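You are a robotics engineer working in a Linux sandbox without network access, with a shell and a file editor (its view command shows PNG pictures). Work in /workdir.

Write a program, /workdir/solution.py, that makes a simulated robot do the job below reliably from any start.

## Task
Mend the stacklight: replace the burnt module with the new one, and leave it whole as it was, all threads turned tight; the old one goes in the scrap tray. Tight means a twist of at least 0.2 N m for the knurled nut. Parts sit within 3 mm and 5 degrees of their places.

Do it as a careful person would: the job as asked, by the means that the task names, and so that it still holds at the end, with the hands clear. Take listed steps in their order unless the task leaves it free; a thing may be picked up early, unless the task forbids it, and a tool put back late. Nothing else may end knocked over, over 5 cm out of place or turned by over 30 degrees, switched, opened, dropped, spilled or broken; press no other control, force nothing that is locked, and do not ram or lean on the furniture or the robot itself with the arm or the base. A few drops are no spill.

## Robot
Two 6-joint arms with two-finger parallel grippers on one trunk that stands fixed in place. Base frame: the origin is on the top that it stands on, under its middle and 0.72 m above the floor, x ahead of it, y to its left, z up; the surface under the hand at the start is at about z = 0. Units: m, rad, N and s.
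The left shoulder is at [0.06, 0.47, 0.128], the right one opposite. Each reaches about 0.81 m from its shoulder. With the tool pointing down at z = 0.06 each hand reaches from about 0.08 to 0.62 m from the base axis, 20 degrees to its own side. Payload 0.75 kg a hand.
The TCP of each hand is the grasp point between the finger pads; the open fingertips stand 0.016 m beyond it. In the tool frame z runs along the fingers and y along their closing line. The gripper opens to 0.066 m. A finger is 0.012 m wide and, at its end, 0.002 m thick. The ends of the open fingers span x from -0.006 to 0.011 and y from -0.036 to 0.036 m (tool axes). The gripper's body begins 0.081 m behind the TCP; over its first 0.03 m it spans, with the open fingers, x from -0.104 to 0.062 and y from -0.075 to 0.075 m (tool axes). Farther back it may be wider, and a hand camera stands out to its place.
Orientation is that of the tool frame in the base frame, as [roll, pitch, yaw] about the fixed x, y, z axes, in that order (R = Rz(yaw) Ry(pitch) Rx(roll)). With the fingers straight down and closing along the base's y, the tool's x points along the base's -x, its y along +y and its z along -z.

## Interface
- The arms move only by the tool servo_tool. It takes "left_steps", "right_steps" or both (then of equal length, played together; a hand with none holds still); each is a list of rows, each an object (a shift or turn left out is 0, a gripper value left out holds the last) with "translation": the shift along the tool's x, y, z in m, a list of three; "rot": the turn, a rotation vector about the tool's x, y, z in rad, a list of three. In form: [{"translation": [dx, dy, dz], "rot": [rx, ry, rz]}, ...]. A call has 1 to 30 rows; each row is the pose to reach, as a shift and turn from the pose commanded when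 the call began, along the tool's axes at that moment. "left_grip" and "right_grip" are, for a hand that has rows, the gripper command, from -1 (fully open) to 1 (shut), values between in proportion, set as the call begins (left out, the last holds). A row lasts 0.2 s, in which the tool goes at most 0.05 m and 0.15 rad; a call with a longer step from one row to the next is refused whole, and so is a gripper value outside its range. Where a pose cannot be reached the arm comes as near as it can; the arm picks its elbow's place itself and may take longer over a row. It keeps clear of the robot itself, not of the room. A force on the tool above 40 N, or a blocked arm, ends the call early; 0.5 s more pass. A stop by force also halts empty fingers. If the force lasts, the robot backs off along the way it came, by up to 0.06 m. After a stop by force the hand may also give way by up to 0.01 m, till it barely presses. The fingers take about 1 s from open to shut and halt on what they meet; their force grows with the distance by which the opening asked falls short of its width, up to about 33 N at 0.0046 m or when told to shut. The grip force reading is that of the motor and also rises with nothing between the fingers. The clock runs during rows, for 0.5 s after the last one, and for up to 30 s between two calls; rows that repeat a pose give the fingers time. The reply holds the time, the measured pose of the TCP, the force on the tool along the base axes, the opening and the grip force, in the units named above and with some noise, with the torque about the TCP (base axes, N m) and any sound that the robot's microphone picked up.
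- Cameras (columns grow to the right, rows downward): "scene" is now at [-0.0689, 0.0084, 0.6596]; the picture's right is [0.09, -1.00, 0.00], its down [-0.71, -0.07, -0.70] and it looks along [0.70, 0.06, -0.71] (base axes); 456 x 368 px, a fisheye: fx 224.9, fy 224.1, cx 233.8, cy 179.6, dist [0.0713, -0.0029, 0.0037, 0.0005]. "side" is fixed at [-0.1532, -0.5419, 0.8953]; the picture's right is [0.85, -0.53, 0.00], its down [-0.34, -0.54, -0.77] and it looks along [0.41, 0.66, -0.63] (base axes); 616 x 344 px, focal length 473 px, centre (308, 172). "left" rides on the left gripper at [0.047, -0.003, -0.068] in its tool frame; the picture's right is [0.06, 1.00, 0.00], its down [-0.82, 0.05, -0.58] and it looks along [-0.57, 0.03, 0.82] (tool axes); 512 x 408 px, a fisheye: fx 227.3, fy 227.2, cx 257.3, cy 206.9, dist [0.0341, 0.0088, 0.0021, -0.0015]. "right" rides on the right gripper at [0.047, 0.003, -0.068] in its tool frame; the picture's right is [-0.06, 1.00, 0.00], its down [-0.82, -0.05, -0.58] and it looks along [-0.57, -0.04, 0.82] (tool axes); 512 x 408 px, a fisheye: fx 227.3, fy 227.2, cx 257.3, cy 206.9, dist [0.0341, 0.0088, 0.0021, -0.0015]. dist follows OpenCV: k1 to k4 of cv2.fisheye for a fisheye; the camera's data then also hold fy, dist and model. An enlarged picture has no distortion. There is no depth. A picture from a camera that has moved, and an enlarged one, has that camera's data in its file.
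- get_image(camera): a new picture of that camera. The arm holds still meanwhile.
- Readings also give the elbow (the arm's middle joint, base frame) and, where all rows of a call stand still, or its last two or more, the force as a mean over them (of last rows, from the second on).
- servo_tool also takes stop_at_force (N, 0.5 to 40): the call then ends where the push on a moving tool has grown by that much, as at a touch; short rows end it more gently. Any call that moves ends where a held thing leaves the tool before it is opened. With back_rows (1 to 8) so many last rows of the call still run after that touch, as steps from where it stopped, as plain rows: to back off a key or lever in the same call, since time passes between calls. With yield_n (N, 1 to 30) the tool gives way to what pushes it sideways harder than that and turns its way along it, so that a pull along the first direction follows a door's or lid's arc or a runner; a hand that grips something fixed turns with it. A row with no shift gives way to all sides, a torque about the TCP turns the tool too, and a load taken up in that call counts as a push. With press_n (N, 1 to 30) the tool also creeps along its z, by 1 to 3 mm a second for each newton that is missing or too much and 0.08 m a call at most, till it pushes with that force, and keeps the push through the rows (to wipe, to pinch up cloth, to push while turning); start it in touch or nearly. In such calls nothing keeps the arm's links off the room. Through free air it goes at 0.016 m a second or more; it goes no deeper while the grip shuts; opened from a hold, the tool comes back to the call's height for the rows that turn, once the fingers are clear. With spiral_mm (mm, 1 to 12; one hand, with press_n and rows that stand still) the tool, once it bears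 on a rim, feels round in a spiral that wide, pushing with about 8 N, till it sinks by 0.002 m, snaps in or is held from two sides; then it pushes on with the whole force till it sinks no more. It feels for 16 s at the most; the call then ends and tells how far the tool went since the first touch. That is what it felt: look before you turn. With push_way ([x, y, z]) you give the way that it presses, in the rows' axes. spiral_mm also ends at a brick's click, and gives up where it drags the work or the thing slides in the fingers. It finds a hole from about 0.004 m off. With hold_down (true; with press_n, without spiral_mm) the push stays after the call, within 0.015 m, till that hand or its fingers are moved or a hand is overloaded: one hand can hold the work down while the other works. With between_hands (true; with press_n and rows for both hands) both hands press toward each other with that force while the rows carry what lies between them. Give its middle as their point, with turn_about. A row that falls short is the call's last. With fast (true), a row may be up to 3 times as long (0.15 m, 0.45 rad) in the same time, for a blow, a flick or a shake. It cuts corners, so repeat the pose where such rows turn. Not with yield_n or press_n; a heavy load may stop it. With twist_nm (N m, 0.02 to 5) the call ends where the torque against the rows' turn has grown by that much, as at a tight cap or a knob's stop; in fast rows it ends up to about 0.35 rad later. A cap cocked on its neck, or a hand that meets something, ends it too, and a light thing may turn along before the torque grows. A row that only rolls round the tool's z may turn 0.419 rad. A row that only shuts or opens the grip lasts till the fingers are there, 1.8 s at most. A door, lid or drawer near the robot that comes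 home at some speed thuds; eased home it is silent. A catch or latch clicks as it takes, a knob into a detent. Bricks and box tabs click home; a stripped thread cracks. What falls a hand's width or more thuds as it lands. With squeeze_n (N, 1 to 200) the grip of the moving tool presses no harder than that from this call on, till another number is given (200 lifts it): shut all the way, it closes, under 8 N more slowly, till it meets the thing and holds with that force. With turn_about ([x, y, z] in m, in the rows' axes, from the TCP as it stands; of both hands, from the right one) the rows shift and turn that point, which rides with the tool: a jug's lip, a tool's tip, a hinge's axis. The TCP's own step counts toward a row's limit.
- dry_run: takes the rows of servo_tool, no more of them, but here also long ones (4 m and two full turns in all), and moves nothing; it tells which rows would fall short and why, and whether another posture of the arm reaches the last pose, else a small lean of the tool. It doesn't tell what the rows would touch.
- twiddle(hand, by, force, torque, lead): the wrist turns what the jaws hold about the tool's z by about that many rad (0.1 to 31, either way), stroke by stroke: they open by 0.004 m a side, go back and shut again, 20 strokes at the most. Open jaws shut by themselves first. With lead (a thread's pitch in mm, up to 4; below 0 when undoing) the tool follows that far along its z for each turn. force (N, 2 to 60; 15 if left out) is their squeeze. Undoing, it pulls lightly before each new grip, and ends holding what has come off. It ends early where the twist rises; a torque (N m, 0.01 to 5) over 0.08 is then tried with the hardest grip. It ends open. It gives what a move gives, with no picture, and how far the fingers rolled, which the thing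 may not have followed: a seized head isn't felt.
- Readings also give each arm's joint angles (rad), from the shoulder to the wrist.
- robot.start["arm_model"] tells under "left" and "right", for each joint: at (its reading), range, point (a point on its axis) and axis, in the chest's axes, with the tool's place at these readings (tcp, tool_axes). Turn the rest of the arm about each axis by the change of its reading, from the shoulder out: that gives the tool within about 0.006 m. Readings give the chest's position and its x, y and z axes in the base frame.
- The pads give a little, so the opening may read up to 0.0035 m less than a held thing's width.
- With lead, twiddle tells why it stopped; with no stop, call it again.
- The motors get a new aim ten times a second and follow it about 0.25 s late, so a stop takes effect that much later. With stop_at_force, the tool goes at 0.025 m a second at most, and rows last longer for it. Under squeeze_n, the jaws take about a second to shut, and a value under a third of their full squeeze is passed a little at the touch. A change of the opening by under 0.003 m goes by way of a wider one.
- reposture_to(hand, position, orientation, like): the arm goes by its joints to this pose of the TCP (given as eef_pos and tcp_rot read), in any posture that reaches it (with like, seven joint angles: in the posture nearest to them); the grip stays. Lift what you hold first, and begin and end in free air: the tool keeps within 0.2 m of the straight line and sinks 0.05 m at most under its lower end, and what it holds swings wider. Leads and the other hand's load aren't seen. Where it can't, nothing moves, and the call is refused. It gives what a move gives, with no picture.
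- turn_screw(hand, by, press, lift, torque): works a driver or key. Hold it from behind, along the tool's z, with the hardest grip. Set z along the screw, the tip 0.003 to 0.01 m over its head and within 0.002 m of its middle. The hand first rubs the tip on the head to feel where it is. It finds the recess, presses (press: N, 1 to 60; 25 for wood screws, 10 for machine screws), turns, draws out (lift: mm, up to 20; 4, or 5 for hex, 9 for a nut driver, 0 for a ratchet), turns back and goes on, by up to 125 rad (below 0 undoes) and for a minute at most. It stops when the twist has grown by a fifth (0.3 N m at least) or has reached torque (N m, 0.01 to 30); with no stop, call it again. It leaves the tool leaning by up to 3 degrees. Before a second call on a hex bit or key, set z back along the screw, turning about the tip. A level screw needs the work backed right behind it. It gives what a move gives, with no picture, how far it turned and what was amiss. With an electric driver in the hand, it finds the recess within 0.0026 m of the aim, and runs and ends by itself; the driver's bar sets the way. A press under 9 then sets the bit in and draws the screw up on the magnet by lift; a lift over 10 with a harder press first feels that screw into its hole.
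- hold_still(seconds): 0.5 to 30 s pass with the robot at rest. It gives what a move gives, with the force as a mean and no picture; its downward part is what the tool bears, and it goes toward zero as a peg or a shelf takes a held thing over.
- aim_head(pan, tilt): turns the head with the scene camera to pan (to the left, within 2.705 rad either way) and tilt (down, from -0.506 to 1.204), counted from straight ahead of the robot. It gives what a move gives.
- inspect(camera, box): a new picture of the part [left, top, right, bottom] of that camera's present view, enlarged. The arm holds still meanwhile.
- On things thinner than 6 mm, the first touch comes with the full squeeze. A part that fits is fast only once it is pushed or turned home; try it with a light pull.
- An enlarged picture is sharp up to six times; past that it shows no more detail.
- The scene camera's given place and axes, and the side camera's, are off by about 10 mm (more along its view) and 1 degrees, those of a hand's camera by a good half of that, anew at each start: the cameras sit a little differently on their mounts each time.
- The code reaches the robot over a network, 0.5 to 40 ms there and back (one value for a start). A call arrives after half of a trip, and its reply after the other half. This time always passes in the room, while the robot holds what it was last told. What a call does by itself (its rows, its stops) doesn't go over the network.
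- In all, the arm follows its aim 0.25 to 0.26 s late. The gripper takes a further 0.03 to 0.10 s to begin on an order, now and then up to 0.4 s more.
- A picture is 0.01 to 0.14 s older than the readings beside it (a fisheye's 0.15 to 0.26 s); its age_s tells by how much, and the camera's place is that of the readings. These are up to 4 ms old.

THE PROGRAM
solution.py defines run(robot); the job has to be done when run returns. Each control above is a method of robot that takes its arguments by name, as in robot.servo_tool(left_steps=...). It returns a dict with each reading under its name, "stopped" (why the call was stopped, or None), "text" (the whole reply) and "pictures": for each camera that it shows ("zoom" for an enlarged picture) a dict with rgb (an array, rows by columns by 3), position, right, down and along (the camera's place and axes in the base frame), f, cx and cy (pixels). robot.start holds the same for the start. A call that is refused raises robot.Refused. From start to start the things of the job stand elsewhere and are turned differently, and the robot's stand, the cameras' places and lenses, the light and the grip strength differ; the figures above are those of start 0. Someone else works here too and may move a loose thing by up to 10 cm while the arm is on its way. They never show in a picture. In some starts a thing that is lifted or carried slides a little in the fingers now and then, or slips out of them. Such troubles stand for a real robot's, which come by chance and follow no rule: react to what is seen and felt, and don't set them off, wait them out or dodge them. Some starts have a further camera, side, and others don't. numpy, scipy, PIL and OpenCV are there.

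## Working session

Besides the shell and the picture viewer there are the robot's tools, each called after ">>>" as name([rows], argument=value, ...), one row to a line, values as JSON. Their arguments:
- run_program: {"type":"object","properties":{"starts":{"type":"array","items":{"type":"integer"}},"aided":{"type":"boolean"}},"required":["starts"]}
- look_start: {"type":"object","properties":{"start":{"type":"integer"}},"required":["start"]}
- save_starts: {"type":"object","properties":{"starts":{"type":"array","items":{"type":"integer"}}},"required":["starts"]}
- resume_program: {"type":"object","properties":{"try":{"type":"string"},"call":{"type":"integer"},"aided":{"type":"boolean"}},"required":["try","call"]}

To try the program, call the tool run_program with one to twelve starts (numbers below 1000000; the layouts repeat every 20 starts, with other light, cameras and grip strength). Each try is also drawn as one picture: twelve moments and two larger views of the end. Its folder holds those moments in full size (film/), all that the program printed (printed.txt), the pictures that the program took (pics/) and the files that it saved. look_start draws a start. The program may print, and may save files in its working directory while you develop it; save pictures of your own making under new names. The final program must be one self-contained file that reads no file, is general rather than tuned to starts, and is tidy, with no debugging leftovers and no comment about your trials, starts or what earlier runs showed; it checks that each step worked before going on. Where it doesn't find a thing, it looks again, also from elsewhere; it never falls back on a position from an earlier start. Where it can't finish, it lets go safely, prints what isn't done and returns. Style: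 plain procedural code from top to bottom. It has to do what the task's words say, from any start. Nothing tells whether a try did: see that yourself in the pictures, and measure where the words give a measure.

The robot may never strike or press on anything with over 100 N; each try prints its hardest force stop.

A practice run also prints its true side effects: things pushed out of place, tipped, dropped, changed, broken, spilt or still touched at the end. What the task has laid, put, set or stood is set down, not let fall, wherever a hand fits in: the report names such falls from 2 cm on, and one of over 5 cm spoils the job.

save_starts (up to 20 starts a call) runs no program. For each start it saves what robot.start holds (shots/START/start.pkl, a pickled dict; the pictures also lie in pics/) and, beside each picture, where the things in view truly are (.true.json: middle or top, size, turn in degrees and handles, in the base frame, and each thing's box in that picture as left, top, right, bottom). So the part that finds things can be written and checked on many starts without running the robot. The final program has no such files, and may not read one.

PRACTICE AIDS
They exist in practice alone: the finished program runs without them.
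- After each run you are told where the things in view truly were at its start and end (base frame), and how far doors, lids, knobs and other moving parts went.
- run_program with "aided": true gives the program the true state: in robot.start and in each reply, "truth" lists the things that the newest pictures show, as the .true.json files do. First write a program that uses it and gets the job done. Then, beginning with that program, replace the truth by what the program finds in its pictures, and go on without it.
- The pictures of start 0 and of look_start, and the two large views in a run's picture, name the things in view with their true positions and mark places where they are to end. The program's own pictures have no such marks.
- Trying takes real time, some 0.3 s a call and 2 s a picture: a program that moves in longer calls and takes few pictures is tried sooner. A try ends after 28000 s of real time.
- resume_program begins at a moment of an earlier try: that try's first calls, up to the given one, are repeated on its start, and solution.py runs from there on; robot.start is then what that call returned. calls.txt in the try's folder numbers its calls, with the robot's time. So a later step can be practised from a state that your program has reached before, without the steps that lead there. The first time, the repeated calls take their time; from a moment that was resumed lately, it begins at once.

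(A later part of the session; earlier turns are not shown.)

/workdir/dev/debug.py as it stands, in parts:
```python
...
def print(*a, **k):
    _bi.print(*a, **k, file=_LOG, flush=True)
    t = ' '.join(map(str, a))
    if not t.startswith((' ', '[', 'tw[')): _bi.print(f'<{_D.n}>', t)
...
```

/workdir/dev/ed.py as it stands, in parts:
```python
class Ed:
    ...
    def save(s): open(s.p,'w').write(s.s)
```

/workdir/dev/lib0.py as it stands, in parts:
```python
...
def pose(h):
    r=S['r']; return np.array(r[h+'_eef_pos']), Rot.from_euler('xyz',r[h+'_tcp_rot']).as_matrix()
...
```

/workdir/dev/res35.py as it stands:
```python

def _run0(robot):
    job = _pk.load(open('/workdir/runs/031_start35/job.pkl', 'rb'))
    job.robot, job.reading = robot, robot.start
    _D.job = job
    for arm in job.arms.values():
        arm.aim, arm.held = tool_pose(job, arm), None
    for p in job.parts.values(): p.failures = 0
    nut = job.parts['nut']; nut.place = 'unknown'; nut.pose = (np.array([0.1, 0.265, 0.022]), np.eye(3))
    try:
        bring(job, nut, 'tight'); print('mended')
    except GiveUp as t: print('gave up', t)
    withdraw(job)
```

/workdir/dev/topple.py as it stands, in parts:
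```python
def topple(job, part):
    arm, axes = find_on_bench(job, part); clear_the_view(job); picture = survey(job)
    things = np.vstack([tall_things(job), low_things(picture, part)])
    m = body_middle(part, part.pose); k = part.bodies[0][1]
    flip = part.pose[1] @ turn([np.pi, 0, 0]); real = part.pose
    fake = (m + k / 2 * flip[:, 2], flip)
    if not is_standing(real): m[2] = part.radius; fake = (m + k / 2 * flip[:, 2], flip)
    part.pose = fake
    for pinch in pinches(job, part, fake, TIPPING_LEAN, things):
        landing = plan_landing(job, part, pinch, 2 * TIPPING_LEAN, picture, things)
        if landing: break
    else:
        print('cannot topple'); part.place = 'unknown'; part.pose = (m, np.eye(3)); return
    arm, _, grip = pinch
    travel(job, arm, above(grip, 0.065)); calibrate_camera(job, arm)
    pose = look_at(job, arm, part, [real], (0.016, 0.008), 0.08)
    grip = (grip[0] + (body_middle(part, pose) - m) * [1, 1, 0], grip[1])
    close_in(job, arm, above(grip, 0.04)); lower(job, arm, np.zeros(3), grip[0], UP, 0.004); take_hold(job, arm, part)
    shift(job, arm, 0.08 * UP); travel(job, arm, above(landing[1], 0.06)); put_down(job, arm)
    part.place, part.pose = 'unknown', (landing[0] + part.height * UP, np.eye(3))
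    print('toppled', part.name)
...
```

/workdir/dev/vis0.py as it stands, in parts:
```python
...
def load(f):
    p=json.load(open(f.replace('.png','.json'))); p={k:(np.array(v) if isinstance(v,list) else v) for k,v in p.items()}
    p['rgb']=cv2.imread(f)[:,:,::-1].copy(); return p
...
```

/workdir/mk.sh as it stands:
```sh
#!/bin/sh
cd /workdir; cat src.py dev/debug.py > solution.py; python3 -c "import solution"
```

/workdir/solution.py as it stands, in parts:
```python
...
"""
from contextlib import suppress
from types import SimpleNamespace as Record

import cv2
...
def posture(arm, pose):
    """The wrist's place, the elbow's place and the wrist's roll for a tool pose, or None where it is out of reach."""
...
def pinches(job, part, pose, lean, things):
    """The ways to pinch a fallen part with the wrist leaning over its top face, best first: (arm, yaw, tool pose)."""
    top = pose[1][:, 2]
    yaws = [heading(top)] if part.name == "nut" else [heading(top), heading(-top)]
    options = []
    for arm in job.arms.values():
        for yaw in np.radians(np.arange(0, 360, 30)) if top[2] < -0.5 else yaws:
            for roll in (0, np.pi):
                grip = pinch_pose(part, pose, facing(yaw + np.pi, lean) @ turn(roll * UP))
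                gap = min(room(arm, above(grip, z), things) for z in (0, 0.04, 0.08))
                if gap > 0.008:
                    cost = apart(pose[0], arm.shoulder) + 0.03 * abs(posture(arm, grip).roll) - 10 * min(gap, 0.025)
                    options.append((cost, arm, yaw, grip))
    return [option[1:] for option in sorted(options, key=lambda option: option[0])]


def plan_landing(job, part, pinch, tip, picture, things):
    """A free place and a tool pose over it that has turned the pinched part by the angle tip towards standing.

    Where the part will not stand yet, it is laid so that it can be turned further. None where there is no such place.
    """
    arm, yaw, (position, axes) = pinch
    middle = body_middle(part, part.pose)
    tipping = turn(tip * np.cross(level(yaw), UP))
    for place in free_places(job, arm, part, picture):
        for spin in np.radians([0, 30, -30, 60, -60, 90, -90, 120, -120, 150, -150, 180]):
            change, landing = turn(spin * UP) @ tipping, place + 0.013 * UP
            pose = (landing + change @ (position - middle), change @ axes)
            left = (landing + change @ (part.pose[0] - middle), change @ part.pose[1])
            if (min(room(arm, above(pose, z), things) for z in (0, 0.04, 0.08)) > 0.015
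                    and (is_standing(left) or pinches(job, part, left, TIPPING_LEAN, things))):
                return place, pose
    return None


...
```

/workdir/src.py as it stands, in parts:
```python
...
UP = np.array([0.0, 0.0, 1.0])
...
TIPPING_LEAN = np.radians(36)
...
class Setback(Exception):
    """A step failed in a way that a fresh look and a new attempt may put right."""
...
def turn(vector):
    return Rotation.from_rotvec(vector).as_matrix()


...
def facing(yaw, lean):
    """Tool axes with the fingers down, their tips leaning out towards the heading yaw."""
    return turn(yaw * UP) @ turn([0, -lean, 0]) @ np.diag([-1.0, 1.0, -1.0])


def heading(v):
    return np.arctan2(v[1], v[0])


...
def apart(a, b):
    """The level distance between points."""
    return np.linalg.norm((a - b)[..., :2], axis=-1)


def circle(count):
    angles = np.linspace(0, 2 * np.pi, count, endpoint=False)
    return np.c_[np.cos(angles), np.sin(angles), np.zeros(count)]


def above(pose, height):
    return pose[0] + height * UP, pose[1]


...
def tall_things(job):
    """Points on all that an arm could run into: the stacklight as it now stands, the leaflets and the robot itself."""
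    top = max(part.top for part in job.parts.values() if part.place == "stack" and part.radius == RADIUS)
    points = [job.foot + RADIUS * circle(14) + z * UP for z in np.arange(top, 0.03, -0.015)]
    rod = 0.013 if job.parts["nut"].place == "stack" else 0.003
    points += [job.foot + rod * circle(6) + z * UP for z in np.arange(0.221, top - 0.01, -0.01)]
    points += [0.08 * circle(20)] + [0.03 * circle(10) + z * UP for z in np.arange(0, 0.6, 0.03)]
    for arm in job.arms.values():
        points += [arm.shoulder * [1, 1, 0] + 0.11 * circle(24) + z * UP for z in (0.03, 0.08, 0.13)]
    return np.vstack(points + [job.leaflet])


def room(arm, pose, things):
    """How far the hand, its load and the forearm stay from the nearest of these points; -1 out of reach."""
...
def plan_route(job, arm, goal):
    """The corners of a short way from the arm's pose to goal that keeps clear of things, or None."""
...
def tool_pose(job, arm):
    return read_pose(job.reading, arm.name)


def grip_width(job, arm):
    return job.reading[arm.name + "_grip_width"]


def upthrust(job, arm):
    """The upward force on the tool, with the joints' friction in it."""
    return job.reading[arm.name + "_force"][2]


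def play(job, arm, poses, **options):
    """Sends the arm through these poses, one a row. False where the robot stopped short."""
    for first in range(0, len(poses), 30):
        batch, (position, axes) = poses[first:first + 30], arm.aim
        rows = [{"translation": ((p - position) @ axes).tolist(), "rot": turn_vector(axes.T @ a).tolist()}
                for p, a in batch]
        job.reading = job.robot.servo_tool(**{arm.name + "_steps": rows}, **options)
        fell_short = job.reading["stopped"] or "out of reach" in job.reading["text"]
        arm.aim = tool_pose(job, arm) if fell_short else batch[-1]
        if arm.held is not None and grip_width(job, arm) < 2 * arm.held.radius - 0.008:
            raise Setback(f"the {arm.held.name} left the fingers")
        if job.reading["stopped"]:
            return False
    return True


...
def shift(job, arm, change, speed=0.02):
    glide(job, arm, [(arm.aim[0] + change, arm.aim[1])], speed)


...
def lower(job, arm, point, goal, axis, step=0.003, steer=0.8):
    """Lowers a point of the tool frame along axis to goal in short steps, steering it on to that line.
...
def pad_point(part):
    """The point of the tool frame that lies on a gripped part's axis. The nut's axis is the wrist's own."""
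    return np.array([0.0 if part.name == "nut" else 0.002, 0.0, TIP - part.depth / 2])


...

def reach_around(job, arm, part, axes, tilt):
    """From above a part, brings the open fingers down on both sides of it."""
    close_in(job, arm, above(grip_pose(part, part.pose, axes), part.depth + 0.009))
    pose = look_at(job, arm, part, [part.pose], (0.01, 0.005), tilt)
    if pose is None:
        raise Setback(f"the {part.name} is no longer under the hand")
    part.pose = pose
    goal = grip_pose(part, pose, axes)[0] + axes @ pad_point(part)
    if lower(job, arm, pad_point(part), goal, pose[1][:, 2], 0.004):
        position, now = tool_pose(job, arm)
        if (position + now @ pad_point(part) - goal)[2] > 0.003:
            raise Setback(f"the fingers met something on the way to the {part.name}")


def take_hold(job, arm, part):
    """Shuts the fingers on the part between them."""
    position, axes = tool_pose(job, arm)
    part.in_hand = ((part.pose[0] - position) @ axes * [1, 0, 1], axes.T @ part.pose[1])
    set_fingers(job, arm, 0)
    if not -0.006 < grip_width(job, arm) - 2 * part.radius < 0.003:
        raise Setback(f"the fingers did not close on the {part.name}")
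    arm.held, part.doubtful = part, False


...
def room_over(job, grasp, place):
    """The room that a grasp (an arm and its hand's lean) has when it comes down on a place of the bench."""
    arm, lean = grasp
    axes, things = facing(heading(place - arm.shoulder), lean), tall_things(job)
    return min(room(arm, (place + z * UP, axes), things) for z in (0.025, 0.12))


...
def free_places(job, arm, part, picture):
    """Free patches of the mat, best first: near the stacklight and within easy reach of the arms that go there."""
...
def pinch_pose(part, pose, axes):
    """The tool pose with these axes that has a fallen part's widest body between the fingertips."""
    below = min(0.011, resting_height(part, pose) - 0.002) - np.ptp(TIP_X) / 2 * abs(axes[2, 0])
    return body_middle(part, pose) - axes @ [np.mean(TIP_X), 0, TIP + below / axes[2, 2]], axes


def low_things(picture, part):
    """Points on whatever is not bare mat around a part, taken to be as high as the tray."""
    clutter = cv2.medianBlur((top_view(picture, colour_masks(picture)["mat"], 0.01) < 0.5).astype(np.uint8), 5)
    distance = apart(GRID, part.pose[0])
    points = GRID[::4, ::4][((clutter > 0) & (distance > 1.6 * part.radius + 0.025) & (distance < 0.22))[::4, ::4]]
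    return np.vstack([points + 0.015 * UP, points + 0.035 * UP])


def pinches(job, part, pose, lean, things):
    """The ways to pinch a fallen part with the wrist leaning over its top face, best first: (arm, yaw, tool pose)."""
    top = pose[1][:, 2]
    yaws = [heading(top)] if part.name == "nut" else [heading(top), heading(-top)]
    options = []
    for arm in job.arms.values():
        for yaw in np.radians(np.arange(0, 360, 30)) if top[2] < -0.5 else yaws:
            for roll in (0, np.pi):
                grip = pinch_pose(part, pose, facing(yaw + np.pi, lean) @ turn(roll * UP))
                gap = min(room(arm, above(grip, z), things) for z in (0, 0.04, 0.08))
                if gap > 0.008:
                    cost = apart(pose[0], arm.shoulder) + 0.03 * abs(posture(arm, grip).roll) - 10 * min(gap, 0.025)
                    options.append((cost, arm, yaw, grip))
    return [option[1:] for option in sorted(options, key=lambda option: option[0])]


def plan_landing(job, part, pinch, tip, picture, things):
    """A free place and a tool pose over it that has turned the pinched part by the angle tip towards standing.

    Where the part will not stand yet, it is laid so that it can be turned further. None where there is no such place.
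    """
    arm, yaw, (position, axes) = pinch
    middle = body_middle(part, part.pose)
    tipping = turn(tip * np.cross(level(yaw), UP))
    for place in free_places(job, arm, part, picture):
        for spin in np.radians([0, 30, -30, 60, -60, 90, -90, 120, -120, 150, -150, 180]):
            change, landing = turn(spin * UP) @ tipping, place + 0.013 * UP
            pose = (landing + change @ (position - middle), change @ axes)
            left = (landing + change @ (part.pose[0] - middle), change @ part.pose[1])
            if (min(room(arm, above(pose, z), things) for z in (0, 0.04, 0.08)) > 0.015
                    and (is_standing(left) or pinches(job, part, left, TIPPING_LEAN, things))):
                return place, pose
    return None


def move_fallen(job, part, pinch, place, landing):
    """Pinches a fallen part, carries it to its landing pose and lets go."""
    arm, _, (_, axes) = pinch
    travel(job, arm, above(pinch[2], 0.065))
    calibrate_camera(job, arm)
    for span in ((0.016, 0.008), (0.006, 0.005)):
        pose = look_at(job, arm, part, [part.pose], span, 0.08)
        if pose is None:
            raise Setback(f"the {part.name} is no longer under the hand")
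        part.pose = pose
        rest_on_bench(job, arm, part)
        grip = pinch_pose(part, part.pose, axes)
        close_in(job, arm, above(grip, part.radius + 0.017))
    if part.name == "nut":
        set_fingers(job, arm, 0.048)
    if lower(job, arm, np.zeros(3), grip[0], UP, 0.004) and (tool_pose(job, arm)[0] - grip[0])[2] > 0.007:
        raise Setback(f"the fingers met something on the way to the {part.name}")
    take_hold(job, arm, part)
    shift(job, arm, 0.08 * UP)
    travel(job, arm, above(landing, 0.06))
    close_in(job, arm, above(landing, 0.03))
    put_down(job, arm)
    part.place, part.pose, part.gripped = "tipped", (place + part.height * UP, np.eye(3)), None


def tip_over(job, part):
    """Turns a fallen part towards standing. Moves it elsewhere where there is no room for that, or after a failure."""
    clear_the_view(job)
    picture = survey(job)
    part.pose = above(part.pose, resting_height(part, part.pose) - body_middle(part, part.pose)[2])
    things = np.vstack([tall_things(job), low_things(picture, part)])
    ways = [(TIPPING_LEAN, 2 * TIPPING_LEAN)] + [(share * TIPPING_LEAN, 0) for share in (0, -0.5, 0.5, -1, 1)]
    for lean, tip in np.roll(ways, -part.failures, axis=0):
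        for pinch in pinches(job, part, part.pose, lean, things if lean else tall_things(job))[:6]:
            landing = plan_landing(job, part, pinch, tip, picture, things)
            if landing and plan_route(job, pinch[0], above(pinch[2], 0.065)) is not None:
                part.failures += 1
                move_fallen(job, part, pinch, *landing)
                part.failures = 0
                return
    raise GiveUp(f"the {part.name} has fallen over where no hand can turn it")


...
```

```bash
cd /workdir && cat dev/moves.py; python3 dev/moves.py runs/036_start35 14 27; echo; python3 dev/moves.py runs/036_start35 83 89; echo;  python3 dev/moves.py runs/036_start35 111 117; echo; python3 dev/moves.py runs/036_start35 140 153; echo;  python3 dev/moves.py runs/036_start35 265 271
```

```text
import pickle,sys,numpy as np
from scipy.spatial.transform import Rotation as Rot
np.set_printoptions(precision=1,suppress=True,linewidth=200)
fits,moves=pickle.load(open(sys.argv[1]+'/dbg.pkl','rb')); a,b=int(sys.argv[2]),int(sys.argv[3]); last={}
for n,t,h,k,row,g,p,r,F,T,w,q,*gf in moves:
    R=Rot.from_euler('xyz',r).as_matrix(); p=np.array(p)
    if a<=n<=b and h in last:
        p0,R0=last[h]; print(n,f'{t:.1f}',h[0],k,'cmd',R0@row['translation']*1e3,'got',(p-p0)*1e3,'p',p*1e3,'F',np.array(F),'Tz %.2f'%(np.array(T)@R[:,2]),'q6',q[6],'w',w,*gf,'' if g is None else f'grip {g:.1f}')
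    last[h]=p,R
14 549.2 l 1 cmd [ 0.9 -2.1  1.1] got [-0.6  1.  -1.4] p [ 55.2 300.6  47.2] F [-0.6  4.2  0.7] Tz 0.03 q6 0.171 w 0.0657 0.0 
15 550.1 l 1 cmd [0. 0. 0.] got [ 0.1 -0.1  0. ] p [ 55.3 300.5  47.2] F [0.  1.8 0.3] Tz -0.02 q6 0.168 w 0.0475 0.0 grip -0.5
16 550.8 l 1 cmd [ 0.8 -2.  -4. ] got [ 0.5 -0.5 -2.2] p [ 55.8 300.   45. ] F [-0.1  4.   2.6] Tz -0.02 q6 0.164 w 0.0475 0.0 
17 551.5 l 1 cmd [ 0.4 -1.6 -4. ] got [-0.1 -1.1 -4.4] p [ 55.7 298.9  40.6] F [-1.4  5.1  3.4] Tz 0.02 q6 0.162 w 0.0475 0.1 
18 552.2 l 1 cmd [ 0.5 -0.7 -4. ] got [ 0.4 -1.  -4.5] p [ 56.1 297.9  36.1] F [-1.2  5.6  3.1] Tz 0.00 q6 0.159 w 0.0475 0.1 
19 552.9 l 1 cmd [ 0.1  0.1 -4. ] got [ 0.3 -1.6 -3.2] p [ 56.4 296.3  32.9] F [-0.9  1.1  3.7] Tz 0.01 q6 0.157 w 0.0475 0.0 
20 553.6 l 1 cmd [-0.1  1.3 -4. ] got [ 0.3 -0.5 -3.7] p [ 56.7 295.8  29.2] F [ 0.8 -2.1  3.8] Tz 0.00 q6 0.154 w 0.0475 0.0 
21 554.4 l 1 cmd [-0.3  1.7 -4. ] got [ 0.   1.1 -3.7] p [ 56.7 296.9  25.5] F [ 0.6 -1.5  4.6] Tz -0.01 q6 0.152 w 0.0475 0.0 
22 555.1 l 1 cmd [-0.3  0.9 -4. ] got [-0.1  0.2 -3.1] p [ 56.6 297.1  22.4] F [ 0.6 -2.3 10.7] Tz 0.16 q6 0.143 w 0.0473 0.1 
23 556.2 l 1 cmd [0. 0. 0.] got [-3.9 -0.9 -0.3] p [ 52.7 296.2  22.1] F [-2.3 -2.4  9.1] Tz 0.02 q6 0.14 w 0.0243 33.4 grip 1.0
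24 557.9 l 6 cmd [ 0.2  2.5 80. ] got [ 3.   7.1 73.2] p [ 55.7 303.3  95.3] F [ 0.2 -0.2 -7. ] Tz 0.05 q6 0.185 w 0.0243 33.2 
25 564.6 l 30 cmd [200.2  20.8  58.8] got [199.3  19.2  64. ] p [255.  322.5 159.3] F [ 0.9 -0.5  3.7] Tz 0.03 q6 0.641 w 0.0243 32.7 
26 565.7 l 3 cmd [  0.1  -1.3 -77.7] got [  1.1   0.3 -77.8] p [256.1 322.8  81.5] F [1.  0.4 3.7] Tz 0.01 q6 0.536 w 0.0243 33.3 
27 566.9 l 3 cmd [ -2.3   3.1 -35.6] got [ -2.    1.  -35.1] p [254.1 323.8  46.4] F [ 1.3 -0.5  3.2] Tz -0.01 q6 0.499 w 0.0243 32.7 

83 661.4 l 1 cmd [-0.5  0.5 -4. ] got [ 0.2  1.  -3.6] p [127.9 207.7  32.9] F [ 0.3 -1.5  4.6] Tz 0.07 q6 -2.155 w 0.0659 0.2 
84 662.1 l 1 cmd [-0.8 -0.3 -4. ] got [-0.1 -0.4 -3.7] p [127.8 207.3  29.2] F [ 0.7 -1.3  4.4] Tz 0.06 q6 -2.157 w 0.0659 0.1 
85 662.9 l 1 cmd [-0.8  0.1 -3.6] got [-0.6  0.1 -4.5] p [127.2 207.4  24.7] F [ 0.4 -1.1  4.2] Tz 0.10 q6 -2.157 w 0.0659 0.1 
86 664.2 l 1 cmd [0. 0. 0.] got [-0.9  0.5 -1.2] p [126.3 207.9  23.5] F [ 1.  -3.   2.5] Tz -0.05 q6 -2.154 w 0.0245 32.5 grip 1.0
87 665.7 l 5 cmd [-0.5  0.8 60. ] got [-1.9  6.  52.5] p [124.4 213.9  76. ] F [-0.1 -0.5 -7.8] Tz -0.01 q6 -2.128 w 0.0 22.6 
88 667.2 l 1 cmd [0. 0. 0.] got [-0.1 -1.2  1.2] p [124.3 212.7  77.2] F [ 0.1 -0.1 -6.9] Tz -0.04 q6 -2.135 w 0.0659 0.1 grip -1.0
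89 668.1 l 2 cmd [ 0.  -0.  13.4] got [ 0.   0.8 12.1] p [124.3 213.5  89.3] F [ 0.4  0.  -6.6] Tz -0.04 q6 -2.129 w 0.0659 0.1 

111 720.4 l 1 cmd [-0.3  1.1 -4. ] got [-0.1  1.1 -3.8] p [112.6 186.2  24.1] F [ 0.7 -1.3  5.2] Tz -0.03 q6 -0.565 w 0.0481 0.1 
112 721.1 l 1 cmd [-0.2  0.3 -4. ] got [-0.3  0.4 -3.4] p [112.3 186.6  20.7] F [ 0.4 -1.8  5.2] Tz -0.05 q6 -0.565 w 0.0481 0.0 
113 721.8 l 1 cmd [ 0.  -0.  -1.4] got [ 0.1 -0.1 -0.4] p [112.4 186.5  20.3] F [-0.4  2.3 15.1] Tz 0.01 q6 -0.567 w 0.0484 0.8 
114 723.4 l 1 cmd [0. 0. 0.] got [-7.   2.  -0.6] p [105.4 188.5  19.7] F [-4.1  6.1 14.3] Tz 0.09 q6 -0.572 w 0.0242 33.1 grip 1.0
115 725.1 l 6 cmd [ 0.2  1.1 80. ] got [ 5.7  4.6 69.4] p [111.1 193.1  89.1] F [ 0.4 -1.5 -7.6] Tz -0.03 q6 -0.564 w 0.0241 33.1 
116 731.8 l 30 cmd [110.7 131.5  54.5] got [107.1 131.3  56.6] p [218.2 324.4 145.7] F [-4.   3.7 -4.2] Tz 0.01 q6 1.141 w 0.0241 32.8 
117 735.9 l 18 cmd [ 61.5  -2.1 -66.1] got [ 66.6  -5.  -59.8] p [284.8 319.4  85.9] F [ 0.5 -0.7  3.9] Tz 0.05 q6 2.272 w 0.0241 32.9 

140 778.1 l 1 cmd [ 2.4 -0.4 -0.8] got [-1.3 -0.5 -3.6] p [288.4 307.7  50.5] F [-5.   1.8  1.9] Tz -0.04 q6 -1.925 w 0.0656 0.1 
141 779.0 l 1 cmd [0. 0. 0.] got [ 0.   0.  -0.5] p [288.4 307.7  50. ] F [-6.1  0.5  0.9] Tz 0.01 q6 -1.925 w 0.0476 0.2 grip -0.5
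142 779.7 l 1 cmd [ 3.  -0.1 -4. ] got [ 1.4 -0.4 -4.3] p [289.8 307.3  45.7] F [-6.8  1.2  2. ] Tz 0.05 q6 -1.948 w 0.0476 0.1 
143 780.4 l 1 cmd [ 1.9  0.2 -4. ] got [ 1.9 -0.4 -3.9] p [291.7 306.9  41.8] F [-5.4  1.3  1.5] Tz 0.08 q6 -1.972 w 0.0476 0.1 
144 781.1 l 1 cmd [ 0.4  0.5 -4. ] got [ 1.8  0.6 -2.7] p [293.5 307.5  39.1] F [-4.2  0.8  3.7] Tz 0.07 q6 -1.995 w 0.0476 0.1 
145 781.9 l 1 cmd [-1.1  0.  -4. ] got [ 2.  -0.1 -2.5] p [295.5 307.4  36.6] F [0.4 0.6 3.9] Tz 0.09 q6 -2.016 w 0.0476 0.1 
146 782.6 l 1 cmd [-2.7  0.1 -4. ] got [-0.9  0.2 -3.1] p [294.6 307.6  33.5] F [1.5 1.  4.4] Tz 0.07 q6 -2.04 w 0.0476 0.1 
147 783.3 l 1 cmd [-1.9 -0.  -4. ] got [-1.6 -0.1 -4.4] p [293.  307.5  29.1] F [2.2 1.3 4.4] Tz 0.09 q6 -2.068 w 0.0476 0.1 
148 784.0 l 1 cmd [-0.6  0.  -4. ] got [ 0.   0.3 -2.7] p [293.  307.8  26.4] F [ 0.3  5.1 13.6] Tz 0.07 q6 -2.094 w 0.0476 0.2 
149 784.9 l 1 cmd [0. 0. 0.] got [-9.4 -2.3  0.1] p [283.6 305.5  26.5] F [-0.7 -1.2  1. ] Tz 0.02 q6 -2.059 w 0.0279 0.0 grip 1.0
150 786.7 l 6 cmd [-0. -0. 80.] got [-4.3  1.8 74. ] p [279.3 307.3 100.5] F [ 1.  -1.6 -7.2] Tz -0.03 q6 -1.669 w 0.0279 0.1 
151 793.6 l 30 cmd [-144.2  -96.9   49.9] got [-140.2  -98.4   54.7] p [139.1 208.9 155.2] F [ 0.1 -0.8  4.6] Tz 0.00 q6 -0.785 w 0.0279 0.0 
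152 794.7 l 3 cmd [  0.1   0.1 -77.8] got [  0.    0.8 -78.6] p [139.1 209.7  76.6] F [-0.8 -0.4  4.6] Tz 0.00 q6 -0.667 w 0.0279 0.1 
153 795.9 l 3 cmd [ -1.   -0.5 -30.7] got [ -0.7  -1.6 -30.4] p [138.4 208.1  46.2] F [ 1.  -1.1  4.7] Tz -0.03 q6 -0.614 w 0.0279 0.0 

265 1041.2 l 1 cmd [ 0.9 -0.1 -4. ] got [ 1.1 -0.4 -4.5] p [259.3 308.2  27.2] F [ 0.7 -0.8  4.5] Tz 0.09 q6 -1.3 w 0.0478 0.0 
266 1041.9 l 1 cmd [-0.   0.2 -4. ] got [-0.2  0.7 -3.5] p [259.1 308.9  23.7] F [ 1.5 -0.5  4.1] Tz 0.09 q6 -1.316 w 0.0478 0.0 
267 1042.6 l 1 cmd [ 0.1 -0.4 -2.6] got [ 0.5 -0.4 -1.6] p [259.6 308.5  22.1] F [ 0.4  1.6 13.2] Tz 0.11 q6 -1.323 w 0.0483 0.9 
268 1043.6 l 1 cmd [0. 0. 0.] got [-9.5 -1.9 -0.9] p [250.1 306.6  21.2] F [-0.2 -1.4  0.4] Tz 0.09 q6 -1.302 w 0.0245 33.0 grip 1.0
269 1045.3 l 6 cmd [ 0. -0. 80.] got [-1.9  2.4 74.1] p [248.2 309.   95.3] F [ 0.9  0.7 -6.3] Tz -0.03 q6 -1.115 w 0.0256 0.0 
270 1050.2 l 21 cmd [-103.9 -114.   -17.2] got [-100.7 -115.7  -10.1] p [147.5 193.3  85.2] F [-0.5 -1.4  3.5] Tz -0.05 q6 1.806 w 0.0256 0.2 
271 1051.3 l 3 cmd [ -3.9   1.5 -35.4] got [ -2.1   1.8 -35.8] p [145.4 195.1  49.4] F [ 0.2 -1.4  4.7] Tz -0.05 q6 1.868 w 0.0256 0.0 
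```

```bash
cd /workdir && ls runs/036_start35/pics | tail -6; cat > dev/t1.py <<'E'
from dev.load import *
from src import *
import time
np.set_printoptions(precision=3,suppress=True,linewidth=200)
job=pickle.load(open('runs/036_start35/job.pkl','rb'))
part=job.parts['nut']; print(part.pose, part.failures)
f=sorted(glob.glob('runs/036_start35/pics/*zoom.png'))[-1]; picture=pic(f); picture.position+=job.scene_error
things = np.vstack([tall_things(job), low_things(picture, part)])
for lean,tip in [(TIPPING_LEAN, 2 * TIPPING_LEAN)] + [(share * TIPPING_LEAN, 0) for share in (0, -0.5, 0.5, -1, 1)]:
    t=time.time();P=pinches(job, part, part.pose, lean, things if lean else tall_things(job))
    print('lean',lean,len(P))
    for p in P:
        L=plan_landing(job,part,p,tip,picture,things); print('  ',p[0].name,p[2][1][:,0],L and L[0], plan_route(job,p[0],above(p[2],0.065)) is not None, time.time()-t)
    top=part.pose[1][:,2]
    for roll in (0,np.pi):
        grip = pinch_pose(part, part.pose, facing(heading(top) + np.pi, lean) @ turn(roll * UP))
        print('     ',roll,[round(room(job.arms['left'], above(grip, z), tall_things(job)),3) for z in (0,.04,.08)])
E
python3 -m dev.t1
```

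```text
802_zoom.json
802_zoom.png
806_zoom.json
806_zoom.png
810_zoom.json
810_zoom.png
(array([0.237, 0.316, 0.013]), array([[ 0.052, -0.99 , -0.133],
       [-0.062, -0.136,  0.989],
       [-0.997, -0.043, -0.068]])) 0
lean 0.6283185307179586 0
      0 [np.float64(0.0), np.float64(0.0), np.float64(0.013)]
      3.141592653589793 [np.float64(0.0), np.float64(0.0), np.float64(0.0)]
lean 0.0 0
      0 [np.float64(0.0), np.float64(0.0), np.float64(0.0)]
      3.141592653589793 [np.float64(0.003), np.float64(0.013), np.float64(0.022)]
lean -0.3141592653589793 0
      0 [np.float64(-0.027), np.float64(-0.0), np.float64(0.0)]
      3.141592653589793 [np.float64(-0.021), np.float64(0.0), np.float64(0.0)]
lean 0.3141592653589793 0
      0 [np.float64(0.003), np.float64(0.013), np.float64(0.017)]
      3.141592653589793 [np.float64(0.0), np.float64(0.0), np.float64(0.016)]
lean -0.6283185307179586 0
      0 [np.float64(-0.033), np.float64(-0.032), np.float64(-0.007)]
      3.141592653589793 [-1.0, np.float64(-0.035), np.float64(-0.006)]
lean 0.6283185307179586 0
      0 [np.float64(0.0), np.float64(0.0), np.float64(0.013)]
      3.141592653589793 [np.float64(0.0), np.float64(0.0), np.float64(0.0)]
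```

```bash
cd /workdir && python3 - <<'E'
from dev.ed import Ed
e=Ed()
e.sub('0.11 * circle(24)','0.1 * circle(24)')
# hold check
e.sub('''def upthrust(job, arm):''','''def has_hold(job, arm):
    """Whether the fingers still squeeze the part that they took."""
    return grip_width(job, arm) > 2 * arm.held.radius - 0.008 and job.reading[arm.name + "_grasp_force"] > 8


def upthrust(job, arm):''')
e.sub('''        if arm.held is not None and grip_width(job, arm) < 2 * arm.held.radius - 0.008:
''','''        if arm.held is not None and not has_hold(job, arm):
''')
e.sub('''    for arm in job.arms.values():
        if arm.held is part and grip_width(job, arm) > 2 * part.radius - 0.008:
            return arm
    return None
''','''    return next((arm for arm in job.arms.values() if arm.held is part and has_hold(job, arm)), None)
''')
e.sub('''    if not -0.006 < grip_width(job, arm) - 2 * part.radius < 0.003:
''','''    if job.reading["stopped"] or not -0.006 < grip_width(job, arm) - 2 * part.radius < 0.003:
''')
e.sub('''def reach_around(job, arm, part, axes, tilt):''','''def reach_down(job, arm, part, point, goal, axis, leeway):
    """Lowers the open fingers around a part. Where they touch within leeway of the goal, lifts them just clear."""
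    if not lower(job, arm, point, goal, axis, 0.004):
        return
    position, axes = tool_pose(job, arm)
    if (position + axes @ point - goal)[2] > leeway:
        raise Setback(f"the fingers met something on the way to the {part.name}")
    for _ in range(12):
        if tool_pose(job, arm)[0][2] < position[2] + 0.001:
            shift(job, arm, 0.0015 * UP)


def reach_around(job, arm, part, axes, tilt):''')
e.rep('''    if lower(job, arm, pad_point(part), goal, pose[1][:, 2], 0.004):''','''

def take_hold''','''    reach_down(job, arm, part, pad_point(part), goal, pose[1][:, 2], 0.003)
''')
e.rep('''    if lower(job, arm, np.zeros(3), grip[0], UP, 0.004) and''','''    take_hold(job, arm, part)''','''    reach_down(job, arm, part, np.zeros(3), grip[0], UP, 0.006)
''')
e.sub('''def pinches(job, part, pose, lean, things):''','''def pinches(job, part, pose, lean, things, margin):''')
e.sub('''                if gap > 0.008:
                    cost''','''                if gap > margin:
                    cost''')
e.sub('''pinches(job, part, left, TIPPING_LEAN, things))''','''pinches(job, part, left, TIPPING_LEAN, things, 0.025))''')
e.sub('''things if lean else tall_things(job))[:6]''','''things if lean else tall_things(job), 0.008)[:6]''')
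e.save()
e=Ed('/workdir/dev/topple.py')
e.sub('TIPPING_LEAN, things):','TIPPING_LEAN, things, 0.015):')
e.sub('lower(job, arm, np.zeros(3), grip[0], UP, 0.004)','reach_down(job, arm, part, np.zeros(3), grip[0], UP, 0.01)')
e.save()
E
grep -h -A4 "pick_up" runs/03[01]*/log.txt | grep "lower" | grep -v "lead=0.0" | head; grep -h -A6 "pick_up cover" runs/03[01]*/log.txt | grep "lower" | cut -c1-120
cat > dev/t2.py <<'E'
from dev.load import *
from src import *
import time
np.set_printoptions(precision=3,suppress=True,linewidth=200)
rng=np.random.default_rng(0)
for run in sys.argv[1:]:
    job=pickle.load(open(f'runs/{run}/job.pkl','rb'))
    part=job.parts['nut']; part.place='hand'; 
    for p in job.parts.values():
        if p.place=='bench': p.place='stack'
    f=[x for x in sorted(glob.glob(f'runs/{run}/pics/*zoom.json')) if json.load(open(x))['position'][2]>0.55]
    picture=pic(f[1][:-5]+'.png'); picture.position+=job.scene_error
    arm=job.worker; part.grasp=(arm,job.lean)
    place=next(pl for pl in free_places(job,arm,part,picture) if room_over(job,part.grasp,pl)>0.03)
    things=tall_things(job); res=[]
    for i in range(80):
        c=place+rng.normal(0,0.03,3)*[1,1,0]+0.013*UP; A=turn(rng.uniform(0,7)*UP)@turn([0,np.pi/2,0])
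        ok=[len(pinches(job,part,(c,A),s*TIPPING_LEAN,things,0.008))>0 for s in (1,0,-.5,.5,-1)]
        res.append(ok.index(True) if any(ok) else 5)
    print(run,job.foot,place,'to shoulder %.2f to stack %.2f'%(apart(place,arm.shoulder),apart(place,job.foot)),np.bincount(res,minlength=6))
E
python3 -m dev.t2 031_start23 031_start25 031_start28 031_start29 031_start31 031_start35 031_start36 031_start39
```

```text
   [443-447] lower f0=4.1 lead=0.0 off=[ 0.  -0.5  0.1] F=[0.4, -2.3, 4.7]
   [443-447] lower f0=4.6 lead=0.0 off=[-0.2  0.5 -0.9] F=[1.7, 0.1, 4.7]
   [414-417] lower f0=3.9 lead=0.0 off=[ 0.1  0.6 -0.1] F=[0.2, -1.2, 5.9]
   [446-449] lower f0=5.3 lead=0.0 off=[-0.2  0.5  0.1] F=[1.8, -1.2, 5.1]
   [454-458] lower f0=4.6 lead=0.0 off=[0.5 0.3 0.3] F=[1.3, -1.3, 5.6]
   [548-551] lower f0=4.2 lead=0.0 off=[-0.   0.7  0.5] F=[-0.6, 1.4, 5.0]
   [390-393] lower f0=4.5 lead=0.0 off=[0.3 0.3 0.1] F=[0.6, -2.5, 4.4]
   [380-384] lower f0=3.9 lead=0.0 off=[0.3 0.5 0.4] F=[1.1, -1.4, 5.1]
   [384-387] lower f0=4.4 lead=0.0 off=[-0.1 -0.  -0.8] F=[1.8, -0.5, 3.5]
   [471-475] lower f0=5.1 lead=0.0 off=[0.2 0.4 0.2] F=[1.4, -0.7, 4.8]
   [428-432] lower f0=4.7 lead=0.0 off=[-0.1 -0.3  0.1] F=[1.2, -0.7, 5.7]
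   [407-410] lower f0=3.8 lead=0.0 off=[ 1.1 -0.7 -0.1] F=[1.9, -0.2, 4.8]
   [434-437] lower f0=4.0 lead=0.0 off=[-0.5 -0.1 -0.1] F=[0.7, 0.0, 4.7]
   [376-379] lower f0=5.4 lead=0.0 off=[ 0.2  0.8 -0.1] F=[0.7, 0.0, 5.2]
031_start23 [0.269 0.149 0.   ] [0.11  0.189 0.   ] to shoulder 0.29 to stack 0.16 [33 43  2  0  0  2]
031_start25 [0.263 0.24  0.   ] [0.116 0.207 0.   ] to shoulder 0.27 to stack 0.15 [36 35  3  0  1  5]
031_start28 [0.313 0.237 0.   ] [0.32  0.393 0.   ] to shoulder 0.27 to stack 0.16 [47 23  1  1  2  6]
031_start29 [ 0.316 -0.012  0.   ] [ 0.131 -0.144  0.   ] to shoulder 0.33 to stack 0.23 [49 28  1  1  0  1]
031_start31 [0.272 0.136 0.   ] [0.113 0.204 0.   ] to shoulder 0.27 to stack 0.17 [45 31  1  0  0  3]
031_start35 [0.261 0.196 0.   ] [0.296 0.339 0.   ] to shoulder 0.27 to stack 0.15 [35 32  4  1  1  7]
031_start36 [0.319 0.144 0.   ] [0.314 0.315 0.   ] to shoulder 0.30 to stack 0.17 [52 22  4  0  0  2]
031_start39 [0.259 0.192 0.   ] [0.113 0.186 0.   ] to shoulder 0.29 to stack 0.15 [37 36  3  1  0  3]
```

```bash
cd /workdir && python3 - <<'E'
from dev.ed import Ed
e=Ed()
e.rep('''    top = pose[1][:, 2]
    yaws = ''','''def plan_landing''','''    top = pose[1][:, 2]
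    if top[2] < -0.5:
        skews = range(0, 360, 30)
    elif part.name == "nut":
        skews = (0,) if lean else (0, -25, 25)
    else:
        skews = (0, 180)
    options = []
    for arm, skew, roll in product(job.arms.values(), np.radians(skews), (0, np.pi)):
        yaw = heading(top) + skew
        grip = pinch_pose(part, pose, facing(yaw + np.pi, lean) @ turn(roll * UP))
        gap = min(room(arm, above(grip, z), things) for z in (0, 0.04, 0.08))
        if gap > margin:
            cost = apart(pose[0], arm.shoulder) + 0.03 * abs(posture(arm, grip).roll) - 10 * min(gap, 0.025)
            options.append((cost + (0 if lean else 0.4 * abs(np.sin(skew))), arm, yaw, grip))
    return [option[1:] for option in sorted(options, key=lambda option: option[0])]


''')
e.sub('''from contextlib import suppress
''','''from contextlib import suppress
from itertools import product
''')
e.save()
E
python3 -m dev.t2 031_start25 031_start28 031_start35; ./mk.sh; cat dev/res35.py >> solution.py; python3 -c "import solution"
```

```text
031_start25 [0.263 0.24  0.   ] [0.116 0.207 0.   ] to shoulder 0.27 to stack 0.15 [30 47  0  0  1  2]
031_start28 [0.313 0.237 0.   ] [0.32  0.393 0.   ] to shoulder 0.27 to stack 0.16 [46 32  0  0  0  2]
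031_start35 [0.261 0.196 0.   ] [0.296 0.339 0.   ] to shoulder 0.27 to stack 0.15 [31 38  0  0  3  8]
```

>>> resume_program(try="031_start35", call=457, aided=true)

```text
start 35: the program ran to its end; ended at 908 s after 260 calls; force stops 1, the hardest at 64 N; side effects: none; picture: runs/037_start35/film.png
truly, at the start (base frame, m): green module middle [0.266, 0.19, 0.086], turned -90.0 degrees; new module middle [0.198, 0.198, 0.016], turned -143.0 degrees; red module middle [0.266, 0.19, 0.15], turned -90.0 degrees; buzzer module middle [0.266, 0.19, 0.177], turned -90.0 degrees; stacklight cover middle [0.266, 0.19, 0.193], turned -90.0 degrees; knurled nut middle [0.266, 0.19, 0.21], turned -90.0 degrees; burnt module middle [0.266, 0.19, 0.118], turned -90.0 degrees; scrap tray top [0.325, 0.077, 0.004], turned 4.0 degrees; thumb nut middle [0.216, -0.38, 0.011], turned -90.0 degrees; flanged bush middle [0.241, -0.298, 0.018], turned -90.0 degrees; flanged bush middle [0.241, -0.242, 0.018], turned -90.0 degrees; gear set leaflet middle [0.615, -0.44, 0.133], turned -90.0 degrees; ring gear middle [0.386, -0.22, 0.012], turned -90.0 degrees; flanged bush middle [0.241, -0.186, 0.018], turned -90.0 degrees; stacklight leaflet middle [0.52, 0.129, 0.133], turned -90.0 degrees
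truly, at the end (base frame, m): green module middle [0.266, 0.19, 0.086], turned -90.0 degrees; new module middle [0.265, 0.19, 0.118], turned 0.0 degrees; red module middle [0.265, 0.19, 0.15], turned -120.0 degrees; buzzer module middle [0.265, 0.19, 0.177], turned -86.0 degrees; stacklight cover middle [0.265, 0.19, 0.193], turned -91.0 degrees; knurled nut middle [0.266, 0.19, 0.21], turned -72.0 degrees; burnt module middle [0.325, 0.079, 0.02], turned -80.0 degrees; scrap tray top [0.325, 0.077, 0.004], turned 4.0 degrees; thumb nut middle [0.216, -0.38, 0.011], turned -90.0 degrees; flanged bush middle [0.241, -0.298, 0.018], turned -90.0 degrees; flanged bush middle [0.241, -0.242, 0.018], turned -90.0 degrees; gear set leaflet middle [0.615, -0.44, 0.133], turned -90.0 degrees; ring gear middle [0.386, -0.22, 0.012], turned -90.0 degrees; flanged bush middle [0.241, -0.186, 0.018], turned -90.0 degrees
<258> mended
<260> END t 907.9 calls 260
```

```bash
cd /workdir && cut -c1-210 runs/037_start35/log.txt | head -70
```

```text
[0] t=515.1 pick_up nut
   attitudes [0.58, 0.45, 0.74, 0.69] axis [-0.39  0.92  0.02]
   [4] look nut q=0.74 d=[ 6.1 14.4 -2.5] tilt=[-22.4  52.7] hand=[-11.    2.8  71.7] true [0.061, 0.292, 0.013] yaw 18.0 tilt 90 err [-6.6 15.3  6.3]
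[4] t=518.8 tip_over nut
[7] t=545.9 move_fallen nut
   [10] look nut q=0.84 d=[-1.6 -4.3  3.9] tilt=[-22.5  52.6] hand=[-6.8 -2.6 72.9] true [0.061, 0.292, 0.013] yaw 18.0 tilt 90 err [-8.1 11.   3.6]
   [13] look nut q=0.86 d=[ 3.2 -0.8  1.5] tilt=[-22.   52.8] hand=[ 0.3  2.6 33.7] true [0.061, 0.292, 0.013] yaw 18.0 tilt 90 err [-5.  10.1  4.4]
   [16-23] lower f0=-0.5 lead=2.0 off=[-0.3 -0.8  1.3] F=[1.6, -1.7, 15.7]
[33] t=581.9 put_down left
   [34-40] lower f0=4.7 lead=3.1 off=[ 1.  -2.2 19.2] F=[-1.1, 3.0, 15.6]
[42] t=589.8 pick_up nut
   attitudes [0.57, 0.37, 0.74, 0.7] axis [ 0.38 -0.93 -0.02]
   [47] look nut q=0.74 d=[ 4.4 -6.  -3. ] tilt=[ 21.6 -53.1] hand=[-5.9  8.7 72.8] true [0.105, 0.161, 0.013] yaw -162.0 tilt 90 err [-6.8 11.1  6.2]
[47] t=599.4 tip_over nut
[50] t=622.5 move_fallen nut
   [53] look nut q=0.91 d=[ 0.4 -2.6  7.6] tilt=[ 21.  -53.3] hand=[-37.4   0.7  58.3] true [0.105, 0.161, 0.013] yaw -162.0 tilt 90 err [-6.2  8.6  7.7]
   [56] look nut q=0.87 d=[ 2.  -1.9  4.8] tilt=[ 21.2 -53.2] hand=[-18.1   1.3  20.1] true [0.105, 0.161, 0.013] yaw -162.0 tilt 90 err [-4.3  7.   7.9]
   [59-65] lower f0=0.7 lead=2.0 off=[ 0.5 -1.1  4.8] F=[1.7, -2.7, 9.9]
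[75] t=653.2 put_down left
   [76-82] lower f0=4.3 lead=3.3 off=[ 0.5 -1.8 19.8] F=[-3.5, 1.5, 12.5]
   [83] t=659.1 STOP stopped in row 1 (left hand): the force on the tool passed its limit at 64 N (the readings are from after the stop); the commanded pose is now the measured one []
[84] t=660.9 pick_up nut
   attitudes [0.95, 0.65] axis [0.13 0.01 0.99]
   [89] look nut q=0.95 d=[-12.7  -0.8  -3. ] tilt=[7.5 0.7] hand=[-32.6  -1.7  63.8] true [0.147, 0.213, 0.011] yaw -106.0 tilt 0 err [-6.1 14.  -2.9]
   [92] look nut q=0.99 d=[4.3 1.6 3.1] tilt=[ 4.9 -1.6] hand=[ 1.2  0.8 22.6] true [0.147, 0.213, 0.011] yaw -106.0 tilt 0 err [-1.3 16.1  0.1]
   [93-97] lower f0=4.0 lead=0.0 off=[ 0.7 -0.3 -0.2] F=[0.5, -1.4, 5.4]
[99] t=684.3 park left nut
   [104] look nut q=0.96 d=[-0.3 -0.3  0.5] tilt=[1.6 4.6] hand=[3.9 0.2 1.6] true [0.31, 0.355, 0.067] yaw 155.0 tilt 4 err [ 3.6 -1.5  4.7]
   [106-110] lower f0=4.0 lead=1.5 off=[ 1.5  0.3 25.3] F=[-0.1, 0.8, 9.8]
[112] t=707.1 pick_up nut
   attitudes [0.97, 0.56] axis [0.04 0.03 1.  ]
   [116] look nut q=0.97 d=[  4.6 -13.9   2.2] tilt=[2.4 2. ] hand=[ 14.4 -10.6  60.4] true [0.31, 0.356, 0.011] yaw 155.0 tilt 0 err [-3.9 -1.3  2.2]
   [119] look nut q=0.98 d=[-0.4  3.  -2.6] tilt=[2.5 3.5] hand=[-5.8  1.8 30.9] true [0.31, 0.356, 0.011] yaw 155.0 tilt 0 err [-4.3  1.4 -0.4]
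   [120-127] lower f0=5.0 lead=0.0 off=[-0.1 -0.4 -0.2] F=[1.1, 0.2, 4.3]
[129] t=726.2 thread_on nut
   [133] look nut q=0.98 d=[ 0.7 -1.4  1.6] tilt=[4.9 1.6] hand=[-1.4  0.2 -0.2] true [0.267, 0.193, 0.25] yaw 2.0 tilt 1 err [-3.1  5.5  1.9]
   [135-143] lower f0=4.5 lead=0.0 off=[ 1.3  0.5 -0.4] F=[8.7, -9.2, 5.3]
   [144-148] lower f0=5.3 lead=5.8 off=[2.7 0.4 7. ] F=[7.8, -8.4, 11.6]
   [153] look nut q=0.97 d=[-0.7  0.6  3.9] tilt=[4.5 1.3] hand=[-0.2 -0.7 28.5] true [0.266, 0.19, 0.216] yaw 2.0 tilt 0 err [-6.3  6.5  3.8]
[153] t=749.9 screw_tight
[153] t=749.9 stroke_span
   -> [-2.600000000000001, 2.9000000000000012]
   [156] look nut q=0.93 d=[-0.4 -0.1  2.9] tilt=[4.5 1.3] hand=[-0.8 -0.8 29.4] true [0.266, 0.19, 0.216] yaw 2.0 tilt 0 err [-6.1  5.8  2.8]
   [159] look nut q=0.90 d=[ 0.2 -0.4 -1.2] tilt=[4.6 0.1] hand=[-0.1  2.4 27.2] true [0.266, 0.19, 0.216] yaw 2.0 tilt 0 err [-5.8  5.6  1.6]
   [160-165] lower f0=4.6 lead=0.0 off=[ 0.8 -0.1 -0.9] F=[3.7, -3.0, 4.7]
tw[-0.23:0.01] tw[-0.31:0.01] tw[-0.39:0.03] tw[-0.47:0.01]    [173] look nut q=0.95 d=[1.4 2.8 0.2] tilt=[3.3 1.9] hand=[-1.5 -1.3 -0.7] true [0.266, 0.19, 0.216] yaw 2.0 tilt 0 err [-4.2  8.1  1.8]
tw[2.67:0.01] tw[0.68:0.06] tw[-1.33:0.01] tw[-2.74:0.03]    [183] look nut q=0.96 d=[ 0.1 -0.2 -0.5] tilt=[4.5 2.2] hand=[ 0.5 -0.4 -0.7] true [0.266, 0.19, 0.215] yaw 47.0 tilt 0 err [-4.3  7.9  2.3]
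tw[2.67:0.01] tw[0.67:0.07] tw[-1.32:0.04] tw[-2.75:-0.01]    [193] look nut q=0.93 d=[-0.1  0.2 -1. ] tilt=[4.5 2.1] hand=[ 0.5 -0.1  0.6] true [0.266, 0.19, 0.214] yaw 95.0 tilt 0 err [-4.4  8.1  2.3]
tw[2.67:0.04] tw[0.67:0.04] tw[-1.33:0.02] tw[-2.75:0.04]    [203] look nut q=0.93 d=[-0.2 -0.3 -0.5] tilt=[3.2 2. ] hand=[1.4 0.5 1.7] true [0.266, 0.19, 0.213] yaw 136.0 tilt 0 err [-4.3  7.9  2.8]
tw[2.67:0.05] tw[0.67:0.05] tw[-1.33:0.05] tw[-2.75:0.00]    [212] look nut q=0.95 d=[-0.   0.1 -1.2] tilt=[4.5 2.2] hand=[ 1.1 -0.2  2.5] true [0.266, 0.19, 0.213] yaw -178.0 tilt 0 err [-4.6  7.9  1.5]
tw[2.67:0.06] tw[0.67:0.05] tw[-1.33:0.07] tw[-2.75:0.03]    [221] look nut q=0.95 d=[-0.1 -0.1 -0.8] tilt=[3.3 2. ] hand=[1.4 0.2 2.8] true [0.266, 0.19, 0.212] yaw -134.0 tilt 0 err [-4.5  7.9  1.7]
tw[2.67:0.05] tw[0.68:0.06] tw[-1.33:0.04] tw[-2.75:0.05]    [230] look nut q=0.94 d=[ 0.2 -0.4 -0.5] tilt=[4.5 1.4] hand=[ 1.7 -0.5  2.8] true [0.266, 0.19, 0.211] yaw -88.0 tilt 0 err [-4.6  7.6  2.2]
tw[2.67:0.02] tw[0.68:0.07] tw[-1.33:0.04] tw[-2.74:0.11]    [240] look nut q=0.97 d=[ 0.1 -0.  -1. ] tilt=[4.5 1.3] hand=[ 0.9 -0.   2.8] true [0.266, 0.19, 0.21] yaw -44.0 tilt 0 err [-4.5  7.6  2.2]
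tw[2.68:0.18] tw[2.60:0.19] tw[2.53:0.21] tw[2.44:0.24] tw[2.38:0.24] tw[2.29:0.20] tw[2.20:0.22] tw[2.14:0.33] tw[2.06:0.33] tw[1.99:0.42]    [258] look nut q=0.95 d=[-1.1  0.  -2.7] tilt=[3.7 1.3] hand=[-0.2 
mended
END t 907.9 calls 260
```

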